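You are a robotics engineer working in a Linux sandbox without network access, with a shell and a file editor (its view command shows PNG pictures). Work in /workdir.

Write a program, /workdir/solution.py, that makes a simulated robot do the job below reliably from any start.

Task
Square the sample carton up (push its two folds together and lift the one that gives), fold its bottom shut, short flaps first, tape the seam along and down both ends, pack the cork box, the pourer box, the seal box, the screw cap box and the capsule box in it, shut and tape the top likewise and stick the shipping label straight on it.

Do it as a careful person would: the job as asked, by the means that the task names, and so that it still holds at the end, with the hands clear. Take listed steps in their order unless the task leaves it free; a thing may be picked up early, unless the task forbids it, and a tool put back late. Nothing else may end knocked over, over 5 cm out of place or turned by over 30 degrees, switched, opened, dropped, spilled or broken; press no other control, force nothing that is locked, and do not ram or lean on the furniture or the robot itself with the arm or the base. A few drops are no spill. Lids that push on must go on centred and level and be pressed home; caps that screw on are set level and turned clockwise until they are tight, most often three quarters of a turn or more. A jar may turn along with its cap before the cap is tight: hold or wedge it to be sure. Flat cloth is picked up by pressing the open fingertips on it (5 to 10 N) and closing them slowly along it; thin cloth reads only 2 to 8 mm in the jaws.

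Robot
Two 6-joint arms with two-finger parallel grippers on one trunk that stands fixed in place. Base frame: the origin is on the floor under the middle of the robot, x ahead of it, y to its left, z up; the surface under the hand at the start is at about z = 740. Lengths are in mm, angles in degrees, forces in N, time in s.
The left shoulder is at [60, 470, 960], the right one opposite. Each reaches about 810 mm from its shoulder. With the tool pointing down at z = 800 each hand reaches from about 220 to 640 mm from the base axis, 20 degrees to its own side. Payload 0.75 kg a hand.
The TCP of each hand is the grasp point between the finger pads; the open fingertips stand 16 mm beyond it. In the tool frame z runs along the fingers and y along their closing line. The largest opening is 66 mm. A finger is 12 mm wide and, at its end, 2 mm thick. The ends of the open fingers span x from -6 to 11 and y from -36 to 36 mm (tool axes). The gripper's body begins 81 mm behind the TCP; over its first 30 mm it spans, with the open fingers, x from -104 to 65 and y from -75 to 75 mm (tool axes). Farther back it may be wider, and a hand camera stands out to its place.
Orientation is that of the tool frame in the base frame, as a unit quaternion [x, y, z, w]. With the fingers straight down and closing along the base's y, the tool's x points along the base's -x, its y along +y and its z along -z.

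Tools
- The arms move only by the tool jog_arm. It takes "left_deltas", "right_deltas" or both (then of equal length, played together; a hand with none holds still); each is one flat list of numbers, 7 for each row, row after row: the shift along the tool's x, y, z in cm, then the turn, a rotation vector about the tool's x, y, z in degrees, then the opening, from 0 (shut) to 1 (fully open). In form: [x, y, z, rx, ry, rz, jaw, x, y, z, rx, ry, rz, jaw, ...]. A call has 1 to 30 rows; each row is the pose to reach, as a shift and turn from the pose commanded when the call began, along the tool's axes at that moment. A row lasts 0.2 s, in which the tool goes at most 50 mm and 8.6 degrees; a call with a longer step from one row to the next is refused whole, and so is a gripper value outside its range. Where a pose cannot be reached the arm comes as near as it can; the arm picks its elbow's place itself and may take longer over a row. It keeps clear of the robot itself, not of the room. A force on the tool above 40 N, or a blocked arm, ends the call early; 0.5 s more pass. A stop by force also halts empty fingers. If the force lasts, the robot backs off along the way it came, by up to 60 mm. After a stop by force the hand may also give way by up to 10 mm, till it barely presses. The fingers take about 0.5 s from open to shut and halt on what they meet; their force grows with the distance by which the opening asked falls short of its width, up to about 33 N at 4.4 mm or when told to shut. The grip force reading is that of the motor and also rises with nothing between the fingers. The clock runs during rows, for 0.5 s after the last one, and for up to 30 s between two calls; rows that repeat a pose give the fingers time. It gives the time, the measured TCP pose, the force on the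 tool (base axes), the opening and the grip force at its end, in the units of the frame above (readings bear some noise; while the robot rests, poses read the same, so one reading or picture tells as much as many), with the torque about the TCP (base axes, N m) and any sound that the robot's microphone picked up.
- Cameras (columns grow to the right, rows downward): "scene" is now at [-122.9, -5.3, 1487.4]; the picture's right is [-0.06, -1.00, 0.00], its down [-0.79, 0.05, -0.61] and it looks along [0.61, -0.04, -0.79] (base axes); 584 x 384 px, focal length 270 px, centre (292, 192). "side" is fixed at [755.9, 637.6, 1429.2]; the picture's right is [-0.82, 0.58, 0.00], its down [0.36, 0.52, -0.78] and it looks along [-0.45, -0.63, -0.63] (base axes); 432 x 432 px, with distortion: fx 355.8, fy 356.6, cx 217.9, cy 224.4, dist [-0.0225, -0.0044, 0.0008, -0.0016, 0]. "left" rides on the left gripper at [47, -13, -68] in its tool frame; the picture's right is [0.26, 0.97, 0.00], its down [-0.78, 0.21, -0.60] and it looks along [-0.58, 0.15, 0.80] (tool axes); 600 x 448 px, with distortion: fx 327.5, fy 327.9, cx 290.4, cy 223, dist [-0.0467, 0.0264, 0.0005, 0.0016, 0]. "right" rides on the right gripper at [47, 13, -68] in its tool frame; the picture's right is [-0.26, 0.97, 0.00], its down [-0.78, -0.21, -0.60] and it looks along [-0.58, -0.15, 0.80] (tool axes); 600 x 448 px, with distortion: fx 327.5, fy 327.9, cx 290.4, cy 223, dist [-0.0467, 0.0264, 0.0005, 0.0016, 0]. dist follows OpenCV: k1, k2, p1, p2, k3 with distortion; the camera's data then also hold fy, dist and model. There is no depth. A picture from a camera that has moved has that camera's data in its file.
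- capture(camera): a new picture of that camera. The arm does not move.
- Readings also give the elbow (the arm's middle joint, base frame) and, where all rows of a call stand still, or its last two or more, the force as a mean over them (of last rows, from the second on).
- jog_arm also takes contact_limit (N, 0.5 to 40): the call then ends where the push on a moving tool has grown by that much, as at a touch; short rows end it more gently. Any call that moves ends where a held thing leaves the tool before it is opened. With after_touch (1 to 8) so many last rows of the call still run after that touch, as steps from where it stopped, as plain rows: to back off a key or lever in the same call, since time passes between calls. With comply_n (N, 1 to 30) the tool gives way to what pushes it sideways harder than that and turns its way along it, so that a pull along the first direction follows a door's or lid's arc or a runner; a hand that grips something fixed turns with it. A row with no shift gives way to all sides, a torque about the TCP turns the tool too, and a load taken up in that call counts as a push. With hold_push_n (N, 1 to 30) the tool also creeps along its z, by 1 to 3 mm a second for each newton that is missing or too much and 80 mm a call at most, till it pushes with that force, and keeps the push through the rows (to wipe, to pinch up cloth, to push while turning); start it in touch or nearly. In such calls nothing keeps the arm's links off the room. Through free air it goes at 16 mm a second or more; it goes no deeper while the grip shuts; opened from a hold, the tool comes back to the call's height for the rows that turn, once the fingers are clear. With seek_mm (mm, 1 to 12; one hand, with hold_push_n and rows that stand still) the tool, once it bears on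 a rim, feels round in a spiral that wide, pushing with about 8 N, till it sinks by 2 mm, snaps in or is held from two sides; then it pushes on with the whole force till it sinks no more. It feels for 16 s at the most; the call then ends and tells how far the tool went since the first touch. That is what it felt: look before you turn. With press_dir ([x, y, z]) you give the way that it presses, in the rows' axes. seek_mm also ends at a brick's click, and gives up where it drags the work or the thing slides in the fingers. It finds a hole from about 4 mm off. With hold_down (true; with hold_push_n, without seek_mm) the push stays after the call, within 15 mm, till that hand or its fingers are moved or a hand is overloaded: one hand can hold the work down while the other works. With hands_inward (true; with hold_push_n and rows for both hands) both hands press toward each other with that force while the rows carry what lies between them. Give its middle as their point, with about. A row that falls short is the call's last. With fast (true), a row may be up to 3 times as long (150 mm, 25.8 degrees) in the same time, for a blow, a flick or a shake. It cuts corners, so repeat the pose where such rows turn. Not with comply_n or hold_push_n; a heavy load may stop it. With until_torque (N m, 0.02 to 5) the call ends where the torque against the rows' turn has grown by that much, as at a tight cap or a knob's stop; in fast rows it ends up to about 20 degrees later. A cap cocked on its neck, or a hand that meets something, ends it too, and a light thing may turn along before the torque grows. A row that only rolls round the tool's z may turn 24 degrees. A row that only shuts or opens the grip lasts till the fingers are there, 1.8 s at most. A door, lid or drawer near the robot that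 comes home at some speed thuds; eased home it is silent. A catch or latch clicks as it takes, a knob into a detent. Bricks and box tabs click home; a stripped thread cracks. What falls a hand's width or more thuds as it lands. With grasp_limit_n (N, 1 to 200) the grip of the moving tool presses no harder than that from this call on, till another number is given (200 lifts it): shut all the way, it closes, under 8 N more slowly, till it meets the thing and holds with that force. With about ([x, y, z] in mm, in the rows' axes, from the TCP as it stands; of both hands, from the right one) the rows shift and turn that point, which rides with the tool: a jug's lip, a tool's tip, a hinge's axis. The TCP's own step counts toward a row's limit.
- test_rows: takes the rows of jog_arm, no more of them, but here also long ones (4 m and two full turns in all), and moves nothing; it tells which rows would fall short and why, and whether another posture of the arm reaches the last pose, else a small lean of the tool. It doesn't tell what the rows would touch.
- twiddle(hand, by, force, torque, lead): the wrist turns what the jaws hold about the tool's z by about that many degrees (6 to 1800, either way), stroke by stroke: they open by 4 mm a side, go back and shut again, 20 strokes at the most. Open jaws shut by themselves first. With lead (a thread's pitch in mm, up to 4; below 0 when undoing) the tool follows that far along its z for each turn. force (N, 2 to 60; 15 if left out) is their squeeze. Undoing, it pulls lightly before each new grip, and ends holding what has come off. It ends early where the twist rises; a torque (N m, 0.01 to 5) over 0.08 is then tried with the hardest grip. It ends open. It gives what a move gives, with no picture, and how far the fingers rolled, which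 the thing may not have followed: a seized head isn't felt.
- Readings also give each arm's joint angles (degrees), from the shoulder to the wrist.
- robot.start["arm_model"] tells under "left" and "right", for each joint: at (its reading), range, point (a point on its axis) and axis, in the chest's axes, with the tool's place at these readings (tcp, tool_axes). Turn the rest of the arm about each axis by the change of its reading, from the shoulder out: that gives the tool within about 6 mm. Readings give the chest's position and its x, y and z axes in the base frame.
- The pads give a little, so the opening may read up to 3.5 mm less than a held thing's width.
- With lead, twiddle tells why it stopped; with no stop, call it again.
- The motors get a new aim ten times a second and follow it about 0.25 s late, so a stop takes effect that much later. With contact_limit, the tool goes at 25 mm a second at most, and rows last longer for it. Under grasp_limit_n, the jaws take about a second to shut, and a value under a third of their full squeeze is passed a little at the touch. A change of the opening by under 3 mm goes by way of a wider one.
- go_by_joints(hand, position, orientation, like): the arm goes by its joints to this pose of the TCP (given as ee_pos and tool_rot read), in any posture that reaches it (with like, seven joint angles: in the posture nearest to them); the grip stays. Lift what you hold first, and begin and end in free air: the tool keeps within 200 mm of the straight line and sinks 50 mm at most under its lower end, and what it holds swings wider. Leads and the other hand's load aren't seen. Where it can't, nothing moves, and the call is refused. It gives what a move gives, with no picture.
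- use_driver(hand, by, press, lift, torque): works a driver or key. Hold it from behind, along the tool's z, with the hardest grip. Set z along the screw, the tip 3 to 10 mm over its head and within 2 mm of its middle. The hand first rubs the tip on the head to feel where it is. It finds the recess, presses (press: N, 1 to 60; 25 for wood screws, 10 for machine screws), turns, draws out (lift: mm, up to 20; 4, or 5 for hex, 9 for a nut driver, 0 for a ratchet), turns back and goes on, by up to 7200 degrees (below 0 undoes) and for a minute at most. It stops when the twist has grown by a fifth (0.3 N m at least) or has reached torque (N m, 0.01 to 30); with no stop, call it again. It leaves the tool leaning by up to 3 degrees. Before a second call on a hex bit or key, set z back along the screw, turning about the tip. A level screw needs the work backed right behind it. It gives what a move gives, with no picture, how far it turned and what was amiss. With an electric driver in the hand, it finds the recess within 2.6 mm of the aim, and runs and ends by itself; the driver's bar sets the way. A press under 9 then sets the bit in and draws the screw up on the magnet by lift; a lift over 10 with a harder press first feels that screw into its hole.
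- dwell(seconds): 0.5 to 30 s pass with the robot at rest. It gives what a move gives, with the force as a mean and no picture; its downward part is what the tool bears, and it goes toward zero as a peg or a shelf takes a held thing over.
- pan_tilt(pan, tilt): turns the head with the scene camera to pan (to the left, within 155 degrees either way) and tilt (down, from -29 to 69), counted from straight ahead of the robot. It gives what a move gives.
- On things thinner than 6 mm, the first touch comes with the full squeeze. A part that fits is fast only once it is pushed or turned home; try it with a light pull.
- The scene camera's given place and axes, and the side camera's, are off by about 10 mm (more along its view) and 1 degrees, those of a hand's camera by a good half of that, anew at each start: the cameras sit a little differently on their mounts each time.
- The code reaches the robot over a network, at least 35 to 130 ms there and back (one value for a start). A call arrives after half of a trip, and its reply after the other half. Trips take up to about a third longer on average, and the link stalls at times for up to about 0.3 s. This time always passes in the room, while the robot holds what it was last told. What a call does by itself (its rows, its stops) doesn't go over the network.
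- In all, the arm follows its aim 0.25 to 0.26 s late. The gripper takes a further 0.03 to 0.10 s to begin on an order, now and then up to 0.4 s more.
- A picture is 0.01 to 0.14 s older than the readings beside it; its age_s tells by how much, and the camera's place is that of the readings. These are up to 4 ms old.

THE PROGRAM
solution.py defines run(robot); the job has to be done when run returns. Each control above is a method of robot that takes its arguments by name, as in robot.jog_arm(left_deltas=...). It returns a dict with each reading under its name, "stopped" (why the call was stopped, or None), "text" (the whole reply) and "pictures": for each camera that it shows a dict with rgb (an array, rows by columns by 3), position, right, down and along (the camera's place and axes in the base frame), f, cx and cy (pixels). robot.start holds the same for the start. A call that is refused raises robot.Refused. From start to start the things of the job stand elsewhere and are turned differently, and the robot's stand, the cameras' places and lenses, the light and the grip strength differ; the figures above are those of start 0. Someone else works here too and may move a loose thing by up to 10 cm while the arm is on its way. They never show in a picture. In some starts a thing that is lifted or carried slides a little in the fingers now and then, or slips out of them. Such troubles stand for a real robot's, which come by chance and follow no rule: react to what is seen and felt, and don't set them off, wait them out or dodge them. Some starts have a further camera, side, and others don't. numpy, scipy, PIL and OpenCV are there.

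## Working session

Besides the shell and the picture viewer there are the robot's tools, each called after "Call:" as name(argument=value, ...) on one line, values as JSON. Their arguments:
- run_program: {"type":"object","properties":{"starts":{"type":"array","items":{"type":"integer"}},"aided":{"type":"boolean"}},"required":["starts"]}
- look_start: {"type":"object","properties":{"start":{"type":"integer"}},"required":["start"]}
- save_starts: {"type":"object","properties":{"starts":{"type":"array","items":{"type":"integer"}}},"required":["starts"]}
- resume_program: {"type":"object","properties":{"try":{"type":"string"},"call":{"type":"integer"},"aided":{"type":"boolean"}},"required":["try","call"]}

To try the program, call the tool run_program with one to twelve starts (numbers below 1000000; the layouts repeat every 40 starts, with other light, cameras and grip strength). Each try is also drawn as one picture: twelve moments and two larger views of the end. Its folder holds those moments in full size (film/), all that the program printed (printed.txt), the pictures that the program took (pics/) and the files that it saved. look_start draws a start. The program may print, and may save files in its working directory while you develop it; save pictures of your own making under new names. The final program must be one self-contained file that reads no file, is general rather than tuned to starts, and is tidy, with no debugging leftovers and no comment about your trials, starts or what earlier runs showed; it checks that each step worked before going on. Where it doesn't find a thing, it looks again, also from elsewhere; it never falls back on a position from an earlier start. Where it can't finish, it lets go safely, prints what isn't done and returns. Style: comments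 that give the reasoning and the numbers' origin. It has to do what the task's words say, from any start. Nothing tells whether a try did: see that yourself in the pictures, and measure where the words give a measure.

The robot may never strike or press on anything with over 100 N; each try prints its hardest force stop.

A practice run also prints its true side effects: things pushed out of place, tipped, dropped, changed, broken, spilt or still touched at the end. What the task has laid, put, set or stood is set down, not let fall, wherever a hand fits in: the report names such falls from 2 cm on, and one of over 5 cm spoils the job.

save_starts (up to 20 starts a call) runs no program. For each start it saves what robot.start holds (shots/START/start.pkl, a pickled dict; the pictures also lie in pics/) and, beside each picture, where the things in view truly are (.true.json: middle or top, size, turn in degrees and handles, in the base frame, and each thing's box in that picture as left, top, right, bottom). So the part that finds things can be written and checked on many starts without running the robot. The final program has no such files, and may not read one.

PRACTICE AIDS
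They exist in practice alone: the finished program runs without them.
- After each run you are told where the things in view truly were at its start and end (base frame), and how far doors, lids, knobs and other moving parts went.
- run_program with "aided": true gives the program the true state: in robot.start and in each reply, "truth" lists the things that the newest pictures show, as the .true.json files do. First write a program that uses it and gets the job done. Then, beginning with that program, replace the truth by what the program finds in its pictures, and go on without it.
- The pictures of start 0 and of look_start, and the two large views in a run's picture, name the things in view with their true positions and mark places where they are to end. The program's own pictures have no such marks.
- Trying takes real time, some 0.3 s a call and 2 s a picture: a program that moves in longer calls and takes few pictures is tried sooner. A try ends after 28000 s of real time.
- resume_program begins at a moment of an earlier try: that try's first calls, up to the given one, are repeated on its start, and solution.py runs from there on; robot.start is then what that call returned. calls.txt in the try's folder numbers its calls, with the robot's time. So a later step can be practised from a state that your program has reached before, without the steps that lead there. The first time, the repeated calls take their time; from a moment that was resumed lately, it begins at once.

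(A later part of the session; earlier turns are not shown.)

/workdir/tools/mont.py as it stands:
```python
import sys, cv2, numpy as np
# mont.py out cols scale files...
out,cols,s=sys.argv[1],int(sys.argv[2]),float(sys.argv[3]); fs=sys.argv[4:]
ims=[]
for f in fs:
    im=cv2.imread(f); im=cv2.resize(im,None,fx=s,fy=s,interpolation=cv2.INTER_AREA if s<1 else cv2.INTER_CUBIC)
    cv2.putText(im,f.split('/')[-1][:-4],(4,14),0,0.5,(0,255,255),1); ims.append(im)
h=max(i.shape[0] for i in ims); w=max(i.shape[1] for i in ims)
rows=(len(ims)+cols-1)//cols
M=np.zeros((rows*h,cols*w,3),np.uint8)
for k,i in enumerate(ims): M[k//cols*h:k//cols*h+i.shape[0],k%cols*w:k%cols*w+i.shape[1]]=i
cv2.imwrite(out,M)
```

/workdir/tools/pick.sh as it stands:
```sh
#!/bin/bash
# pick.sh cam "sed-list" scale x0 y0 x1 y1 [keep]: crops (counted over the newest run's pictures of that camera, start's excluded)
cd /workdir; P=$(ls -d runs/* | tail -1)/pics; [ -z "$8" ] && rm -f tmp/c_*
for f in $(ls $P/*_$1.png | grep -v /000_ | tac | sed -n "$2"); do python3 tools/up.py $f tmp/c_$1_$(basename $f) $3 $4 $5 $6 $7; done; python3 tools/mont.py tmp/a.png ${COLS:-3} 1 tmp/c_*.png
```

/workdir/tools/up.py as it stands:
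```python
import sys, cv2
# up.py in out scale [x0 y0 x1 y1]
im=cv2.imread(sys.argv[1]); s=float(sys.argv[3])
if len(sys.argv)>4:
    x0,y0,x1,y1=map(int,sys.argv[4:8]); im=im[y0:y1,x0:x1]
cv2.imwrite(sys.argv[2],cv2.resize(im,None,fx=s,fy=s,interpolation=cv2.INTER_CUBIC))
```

Call:
resume_program(try="037_start8", call=321, aided=true)

```text
start 8: the program ran to its end; ended at 410 s after 24 calls; force stops 0; side effects: sample carton back bottom is still touched; carton gun is still touched; picture: runs/041_start8/film.png
truly, at the start (base frame, mm): sample carton middle [445.0, -165.0, 742.0], turned -90.0 degrees; cork box middle [326.0, 32.0, 759.0], turned -162.0 degrees; sample carton inside top [400.0, -165.0, 828.0], turned -90.0 degrees; pourer box middle [420.0, 50.0, 760.0], turned -93.0 degrees; seal box middle [342.0, 160.0, 757.0], turned -141.0 degrees; screw cap box middle [372.0, 253.0, 758.0], turned -11.0 degrees; capsule box middle [498.0, 204.0, 760.0], turned -21.0 degrees; shipping label middle [605.0, 60.0, 815.0], turned -90.0 degrees; sample carton left bottom flap middle [355.0, -130.0, 749.0], turned to 0.0 degrees (shut 90.0, open 0.0); sample carton front bottom flap middle [351.0, -165.0, 742.0], turned to 0.0 degrees (shut 90.0, open 0.0); sample carton left wall middle [445.0, -130.0, 749.0], turned to 2.0 degrees (shut 90.0, open 0.0); sample carton left top flap middle [535.0, -130.0, 749.0], turned to 0.0 degrees (shut 90.0, open 0.0); sample carton back bottom flap middle [351.0, -335.0, 752.0], turned to 0.0 degrees (shut 90.0, open 0.0); sample carton front top flap middle [539.0, -165.0, 742.0], turned to 0.0 degrees (shut 90.0, open 0.0); sample carton back wall middle [445.0, -335.0, 752.0], turned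 to 178.0 degrees (shut 90.0, open 0.0); sample carton right bottom flap middle [355.0, -370.0, 745.0], turned to -0.0 degrees (shut 90.0, open 0.0)
truly, at the end (base frame, mm): sample carton middle [291.0, -220.0, 876.0], turned -48.0 degrees; sample carton inside top [355.0, -161.0, 920.0], turned -48.0 degrees; pourer box middle [424.0, 74.0, 760.0], turned -90.0 degrees; seal box middle [342.0, 160.0, 757.0], turned -141.0 degrees; screw cap box middle [372.0, 253.0, 758.0], turned -11.0 degrees; capsule box middle [498.0, 204.0, 760.0], turned -21.0 degrees; shipping label middle [605.0, 60.0, 815.0], turned -90.0 degrees; sample carton back bottom flap middle [388.0, -132.0, 926.0], turned to 90.2 degrees (shut 90.0, open 0.0); red tape gun middle [166.0, 45.0, 1030.0], turned -44.0 degrees; sample carton left bottom flap middle [302.0, -104.0, 923.0], turned to 89.9 degrees (shut 90.0, open 0.0); sample carton back wall middle [420.0, -103.0, 875.0], turned to 90.4 degrees (shut 90.0, open 0.0); sample carton left wall middle [273.0, -72.0, 876.0], turned to 89.6 degrees (shut 90.0, open 0.0); sample carton front bottom flap middle [323.0, -190.0, 927.0], turned to 89.5 degrees (shut 90.0, open 0.0); sample carton right bottom flap middle [409.0, -219.0, 923.0], turned to 89.9 degrees (shut 90.0, open 0.0); sample carton back top flap middle [425.0, -99.0, 782.0], turned to -9.5 degrees (shut 90.0, open 0.0); sample carton left top flap middle [273.0, -72.0, 786.0], turned to 0.1 degrees (shut 90.0, open 0.0)
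truly, parts that move: sample carton left bottom flap turns from 90 (shut) to 0 (open) degrees: 0 at the start, 0 to 89.9 on the way, 89.9 at the end; sample carton front bottom flap turns from 90 (shut) to 0 (open) degrees: 0 at the start, 0 to 89.6 on the way, 89.5 at the end; sample carton left wall turns from 90 (shut) to 0 (open) degrees: 2 at the start, 2 to 89.7 on the way, 89.6 at the end; sample carton left top flap turns from 90 (shut) to 0 (open) degrees: 0 at the start, 0 to 0.1 on the way, 0.1 at the end; sample carton back bottom flap turns from 90 (shut) to 0 (open) degrees: 0 at the start, 0 to 90.2 on the way, 90.2 at the end; sample carton front top flap turns from 90 (shut) to 0 (open) degrees: 0 at the start, 0 to 0 on the way, 0 at the end; sample carton back wall turns from 90 (shut) to 0 (open) degrees: 178 at the start, 90.3 to 178 on the way, 90.4 at the end; sample carton right bottom flap turns from 90 (shut) to 0 (open) degrees: -0 at the start, -0 to 89.9 on the way, 89.9 at the end
322 start lF[-8,12,3] rF[1,1,1] c[360, -160, 876] yaw -45.6 tilt 0.1 th 89.7 [90, 90, 90, 90]
323 (137, -65, 58, -8, 0) [130.   6. -47.] [-8.6  0.5  2.3] 22.9
call 324 None ['heard: rip']
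324 (137, -35, 58, -8, 0) [127. -14. -11.] [-7.  -3.7  4.5] 23.2
call 325 None ['heard: rip']
325 (137, -8, 58, -8, 0) [103. -12.  32.] [-14.5  -2.    4.5] 22.9
call 327 None ['heard: rip']
327 (110, 15, 0, 0, -8) [116.  -4.  14.] [ 0.5 -0.8 -7.7] 21.7
call 328 None ['heard: rip, rip']
328 (40, 15, 0, 0, -8) [53. -6. 13.] [ 1.2 -1.3 -7.2] 21.7
call 329 None ['heard: rip, rip']
329 (-30, 15, -10, 0, -8) [-15.  -8.  14.] [ 1.3 -1.8 -6.8] 21.7
call 330 None ['heard: rip, rip']
331 (-110, 15, -20, 0, -8) [-98.  -5.  12.] [ 1.4 -0.5 -8.9] 22.3
call 333 None ['heard: rip']
333 (-137, -10, -72, 8, 0) [-128.   -7.   11.] [ 8.5 -1.5  3.4] 22.6
call 334 None ['heard: rip']
334 (-137, -35, -72, 8, 0) [-127.   -6.  -27.] [10.  -0.8  0.9] 22.6
336 (-137, -65, -72, 8, 0) [-128.   -6.  -58.] [ 9.9 -0.8  0.8] 22.6
337 (-140, -68, -60, 0, 0) [-138.   -0.  -65.] [ 0.1 -0.2  0.5] 22.6
338 (-143, -68, -48, 0, 0) [-143.    1.  -64.] [-0.4 -0.3  1.1] 22.6
340 (-146, -68, -38, 0, 0) [-146.    1.  -65.] [-0.2 -0.1  0.8] 22.6
341 (-170, -68, -38, 0, 0) [-169.    1.  -64.] [-0.2 -0.3  1.1] 22.6
342 (-200, -68, -38, 0, 0) [-199.    1.  -64.] [-0.2 -0.3  1. ] 22.6
call 343 None ['heard: snap']
344 (-230, -40, -38, 0, 0) [-225.    5.  -31.] [0.2 0.1 1.7] 22.6
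345 end lF[-8,11,3] rF[1,4,1] c[356, -162, 876] yaw -47.4 tilt 0.3 th 89.6 [90, 90, 90, 90]
CHECKPOINT 041_start8 end call 345 t 410.1
```

```bash
cd /workdir && COLS=2 tools/pick.sh scene '2,5p' 3 220 60 480 250
```

```text
(no output)
```

View /workdir/tmp/a.png

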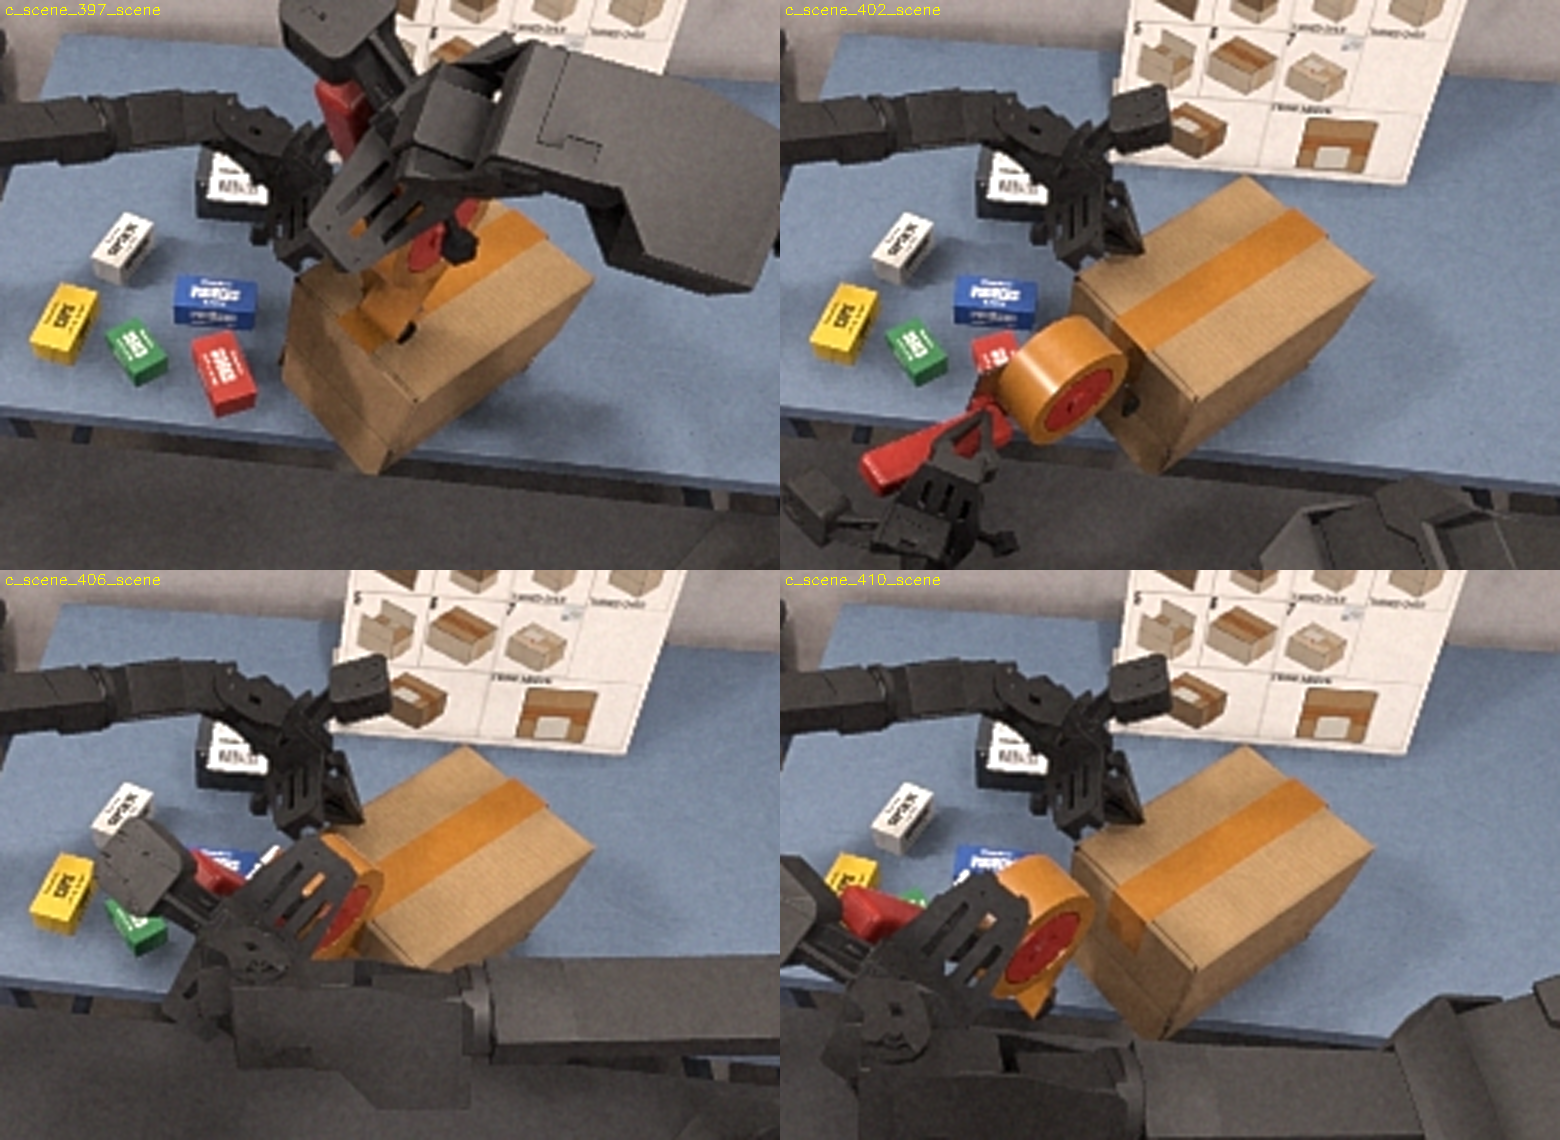

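```bash
cd /workdir && ls && wc -l src/*.py dev/*.py
```

```text
ck
dev
pics
runs
shots
solution.py
src
start0
tmp
tools
  157 src/arms.py
   95 src/body.py
   23 src/handle.py
  118 src/kin.py
  122 src/plan.py
   59 dev/arm0.py
  154 dev/arms.py
   55 dev/body.py
   30 dev/cam0.py
   88 dev/dbg.py
   68 dev/dbg2.py
   89 dev/kin.py
 1058 total
```

```bash
cd /workdir && cat src/kin.py src/arms.py
```

```text
import numpy as np
from scipy.spatial.transform import Rotation as Rot

UP = np.array([0.0, 0.0, 1.0])
SHOULDER = {"left": np.array([60.0, 470.0, 960.0]), "right": np.array([60.0, -470.0, 960.0])}
UPPER, FORE, HAND = 305.85, 300.0, 199.7
BEND = np.radians(11.23)
LOW = np.radians([-175, -104, 2, -175, 4, -175])
HIGH = np.radians([175, 70, 178, 175, 126, 175])
MIRROR = {"left": np.array([-1, 1, 1, -1, 1, -1]), "right": np.ones(6)}

def unit(v):
    v = np.asarray(v, float)
    return v / np.linalg.norm(v)

def turn(axis, deg):
    return Rot.from_rotvec(unit(axis) * np.radians(deg)).as_matrix()

def rx(a):
    c, s = np.cos(a), np.sin(a); return np.array([[1, 0, 0], [0, c, -s], [0, s, c]])
def ry(a):
    c, s = np.cos(a), np.sin(a); return np.array([[c, 0, s], [0, 1, 0], [-s, 0, c]])
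def rz(a):
    c, s = np.cos(a), np.sin(a); return np.array([[c, -s, 0], [s, c, 0], [0, 0, 1]])

def pose(p, R=np.eye(3)):
    T = np.eye(4); T[:3, :3] = R; T[:3, 3] = p
    return T

def tool(zdir, ydir=None, xdir=None):
    z = unit(zdir)
    if ydir is None: ydir = np.cross(z, xdir)
    y = unit(np.asarray(ydir, float) - z * (np.asarray(ydir, float) @ z))
    return np.column_stack([np.cross(y, z), y, z])

LINK_TO_TOOL = np.array([[0, 0, 1.0], [0, 1.0, 0], [-1.0, 0, 0]])

def fk(hand, q, full=False):
    R1 = rz(q[0]); R2 = R1 @ ry(q[1])
    s = SHOULDER[hand]
    e = s + R2 @ np.array([np.sin(BEND), 0, np.cos(BEND)]) * UPPER
    R3 = R2 @ ry(q[2] - np.pi / 2)
    w = e + R3[:, 0] * FORE
    R4 = R3 @ rx(q[3]); R5 = R4 @ ry(q[4]); R6 = R5 @ rx(q[5])
    T = pose(w + R6[:, 0] * HAND, R6 @ LINK_TO_TOOL)
    if not full: return T
    return T, np.array([s, s, e, w, w, w]), np.array([UP, R1[:, 1], R2[:, 1], R3[:, 0], R4[:, 1], R5[:, 0]])

def jac(hand, q):
    T, P, A = fk(hand, q, True)
    return np.vstack([np.cross(A, T[:3, 3] - P).T, A.T])

def wrist(hand, T):
    return T[:3, 3] - HAND * T[:3, 2] - SHOULDER[hand]

def ik(hand, T):
    w = wrist(hand, T)
    q0 = np.arctan2(w[1], w[0]); r = np.hypot(w[0], w[1]); d = np.hypot(r, w[2])
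    if not 100 < d < UPPER + FORE - 2: return None
    a = np.arccos((UPPER**2 + d * d - FORE**2) / (2 * UPPER * d))
    b = np.arccos((UPPER**2 + FORE**2 - d * d) / (2 * UPPER * FORE))
    q1 = np.arctan2(r, w[2]) - a - BEND
    q2 = np.pi - b + BEND
    M = (rz(q0) @ ry(q1 + q2 - np.pi / 2)).T @ T[:3, :3] @ LINK_TO_TOOL.T
    return np.array([q0, q1, q2, np.arctan2(M[1, 0], -M[2, 0]), np.arccos(np.clip(M[0, 0], -1, 1)), np.arctan2(M[0, 1], M[0, 2])])

def margin(q):
    return np.degrees(min((q - LOW).min(), (HIGH - q).min()))

def q_of(hand, angles):
    return np.radians(np.delete(np.asarray(angles, float), 2)) * MIRROR[hand]

def angles_of(hand, q):
    return np.insert(np.degrees(q * MIRROR[hand]), 2, 0.0).tolist()

def gap(A, B):
    return np.linalg.norm(A[:3, 3] - B[:3, 3]), np.degrees(Rot.from_matrix(A[:3, :3].T @ B[:3, :3]).magnitude())

def blend(A, B, f):
    v = Rot.from_matrix(A[:3, :3].T @ B[:3, :3]).as_rotvec()
    return pose(A[:3, 3] + f * (B[:3, 3] - A[:3, 3]), A[:3, :3] @ Rot.from_rotvec(f * v).as_matrix())

def shifted(T, by):
    return pose(T[:3, 3] + by, T[:3, :3])

def backed(T, by):
    return shifted(T, -by * T[:3, 2])

def swung(T, point, axis, deg):
    return pose(point, turn(axis, deg)) @ pose(-np.asarray(point)) @ T

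def apply(T, P):
    return np.asarray(P, float) @ T[:3, :3].T + T[:3, 3]

def inv(T):
    return pose(-T[:3, 3] @ T[:3, :3], T[:3, :3].T)

def sind(a):
    return np.sin(np.radians(a))

def cosd(a):
    return np.cos(np.radians(a))

def wrap(a, period=360):
    return (a + period / 2) % period - period / 2

def heading(v):
    return np.degrees(np.arctan2(v[1], v[0]))

def yawed(deg):
    return rz(np.radians(deg))

def aimed(azimuth, pitch, roll=0):
    """Tool axes for fingers that point along this azimuth and so far below level; at roll 0 the jaws close level and the hand camera hangs below."""
    return yawed(azimuth) @ ry(np.radians(pitch)) @ rx(np.radians(roll)) @ LINK_TO_TOOL

def tip_at(point, R, x=2.5, y=0):
    return pose(np.asarray(point) - R @ [x, y, 16], R)
from kin import *
from collections import namedtuple
from itertools import product

HANDS = ("left", "right")
STIFF = np.array([90.0, 128.0, 90.0, 20.0, 25.0, 10.0])
RUB = np.radians([0.08, 0.23, 0.22, 0.12, 0.13, 0.12])

Row = namedtuple("Row", "goal way sent jaw push")

class Stuck(Exception):
    pass

def sag(hand, q):
    T, P, A = fk(hand, q, True)
    lever = lambda v, j: np.cross(v, UP) @ A[j]
    up, fore, z = unit(P[2] - P[0]), unit(P[3] - P[2]), T[:3, 2]
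    return np.radians([0, 0.81 * lever(up, 1) + 0.72 * lever(fore, 1) + 0.14 * lever(z, 1),
                       0.33 * lever(fore, 2) + 0.15 * lever(z, 2), 0.5 * lever(z, 3), 0.2 * lever(z, 4), 0])

class Arms:
    def __init__(self, robot):
        self.robot, self.last, self.calls = robot, robot.start, 0
        self.offset = {h: np.zeros(6) for h in HANDS}
        self.goal = {h: self.joints(h) for h in HANDS}
        self.sent = {h: fk(h, self.goal[h]) for h in HANDS}
        self.way = {h: np.zeros(6) for h in HANDS}
        self.trim = {h: np.zeros(6) for h in HANDS}
        self.load = {h: None for h in HANDS}
        self.push = {h: np.zeros(3) for h in HANDS}
        self.point = {h: np.array([0, 0, 16.0]) for h in HANDS}
        self.jaw = {h: 1.0 for h in HANDS}

    def call(self, name, **kw):
        self.calls += 1
        reply = getattr(self.robot, name)(**kw)
        if "left_ee_pos" in reply:
            self.last = reply
        return reply

    def read_joints(self, h):
        q = q_of(h, self.last[h + "_joint angles"])
        err = np.r_[self.last[h + "_ee_pos"] - fk(h, q)[:3, 3], 0, 0, 0]
        J = jac(h, q) * np.array([1, 1, 1, 500, 500, 500])[:, None]
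        return q + np.linalg.solve(J.T @ J + 2e4 * np.eye(6), J.T @ err)

    def joints(self, h):
        return self.read_joints(h) + self.offset[h]

    def tcp(self, h):
        return fk(h, self.joints(h))

    def want(self, h):
        return fk(h, self.goal[h])

    def opening(self, h):
        return self.last[h + "_opening"]

    def command(self, h, q, way, push):
        R, J = fk(h, q)[:3, :3], jac(h, q)
        bend = sag(h, q)
        weight, at = self.load[h] or (0, np.zeros(3))
        for force, point in ((weight * UP, at), (push, self.point[h])):
            bend = bend + J.T @ np.r_[force, np.cross(R @ point, force)] * 1e-3 / STIFF
        return fk(h, q - self.offset[h] + self.trim[h] + bend + way * (RUB + 0.42 * np.abs(bend)))

    def play(self, paths, jaws=None, hold=0, pushes=None, **opts):
        """paths: hand -> true joint angles, row by row; jaws and pushes: hand -> one value, or one for each row."""
        jaws, pushes = jaws or {}, pushes or {}
        hands = [h for h in HANDS if h in paths or h in jaws or h in pushes]
        rows = {h: [] for h in hands}
        last = {h: Row(self.goal[h], self.way[h], self.sent[h], self.jaw[h], self.push[h]) for h in hands}
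        lists = {h: (paths.get(h) or [self.goal[h]], np.atleast_1d(jaws.get(h, self.jaw[h])), np.atleast_2d(pushes.get(h, self.push[h]))) for h in hands}
        for i in range(max(len(values) for h in hands for values in lists[h]) + hold):
            new = {}
            for h in hands:
                q, jaw, push = (values[min(i, len(values) - 1)] for values in lists[h])
                way = np.clip(last[h].way + (q - last[h].goal) / np.radians(0.12), -1, 1)
                new[h] = Row(q, way, self.command(h, q, way, push), float(jaw), push)
            parts = max(int(np.ceil(max(d / 48, a / 8.3, 1e-6))) for d, a in (gap(last[h].sent, new[h].sent) for h in hands))
            for h, f in product(hands, np.arange(1, parts + 1) / parts):
                rows[h].append(new[h]._replace(goal=last[h].goal + f * (new[h].goal - last[h].goal), sent=blend(last[h].sent, new[h].sent, f)))
            last = new
        for a in range(0, len(rows[hands[0]]), 30):
            deltas = {}
            for h in hands:
                steps = [(inv(self.sent[h]) @ row.sent, row.jaw) for row in rows[h][a:a + 30]]
                deltas[h + "_deltas"] = [float(x) for D, jaw in steps for x in (*D[:3, 3] / 10, *Rot.from_matrix(D[:3, :3]).as_rotvec(degrees=True), jaw)]
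            reply = self.call("jog_arm", **deltas, **opts)
            for h in hands:
                self.goal[h], self.way[h], self.sent[h], self.jaw[h], self.push[h] = rows[h][a:a + 30][-1]
            self.report(reply)
            if reply["stopped"]:
                for h in hands:
                    self.way[h], self.push[h] = np.zeros(6), np.zeros(3)
                    self.resync(h)
                return reply["stopped"]

    def resync(self, h):
        self.goal[h], self.trim[h] = self.joints(h), np.zeros(6)
        self.sent[h] = self.command(h, self.goal[h], self.way[h], self.push[h])

    def report(self, reply):
        extra = [l for l in reply["text"].split("\n") if not l.startswith(("t:", "left_", "left joints", "right_", "right joints", "chest", "head", "stops so", "stopped in"))]
        if extra or reply["stopped"]:
            print("call", self.calls, reply["stopped"], extra)

    def line(self, ways, step=25.0, deg=7.0):
        """ways: hand -> list of poses (equal lengths)."""
        paths = {h: [] for h in ways}
        prev = {h: self.want(h) for h in ways}
        q = {h: self.goal[h] for h in ways}
        for i in range(len(next(iter(ways.values())))):
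            n = max(int(np.ceil(max(d / step, a / deg, 1e-3))) for d, a in (gap(prev[h], ways[h][i]) for h in ways))
            for h in ways:
                for k in range(1, n + 1):
                    T = blend(prev[h], ways[h][i], k / n)
                    nxt = ik(h, T)
                    if nxt is None or margin(nxt - self.offset[h]) < -1 or np.abs(nxt - q[h]).max() > 0.9:
                        raise Stuck(f"the {h} hand cannot reach {T[:3, 3].round()} {np.degrees(q[h]).round()}")
                    q[h] = nxt
                    paths[h].append(nxt)
                prev[h] = ways[h][i]
        return paths

    def move(self, step=25.0, deg=7.0, jaws=None, hold=0, opts={}, **ways):
        ways = {h: [w] if np.ndim(w) == 2 else list(w) for h, w in ways.items()}
        return self.play(self.line(ways, step, deg) if ways else {}, jaws, hold, **opts)

    def trace(self, h, stops, step=10.0, deg=5.0, hold=0):
        """Follow (pose, push) stops with one hand; the push changes evenly between them, by 3 N a row at most."""
        path, pushes, T, F = [], [], self.want(h), self.push[h]
        for T2, F2 in stops:
            d, a = gap(T, T2)
            n = int(np.ceil(max(d / step, a / deg, np.linalg.norm(F2 - F) / 3, 1e-3)))
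            path += [self.joints_for(h, blend(T, T2, k / n)) for k in range(1, n + 1)]
            pushes += list(np.linspace(F, F2 * np.ones(3), n + 1)[1:])
            T, F = T2, pushes[-1]
        return self.play({h: path}, hold=hold, pushes={h: pushes})

    def joints_for(self, h, T):
        q = ik(h, T)
        if q is None or margin(q - self.offset[h]) < -1:
            raise Stuck(f"the {h} hand cannot reach {T[:3, 3].round()}")
        return q

    def grip(self, hold=3, opts={}, **jaws):
        return self.play({}, jaws, hold, **opts)

    def settle(self, *hands, tol=1.0):
        for _ in range(3):
            off = [h for h in hands if gap(self.tcp(h), self.want(h))[0] > tol]
            if not off:
                return
            for h in off:
                self.trim[h] = self.trim[h] + 0.8 * (self.goal[h] - self.joints(h))
            self.play({h: [self.goal[h]] for h in off}, hold=1)
```

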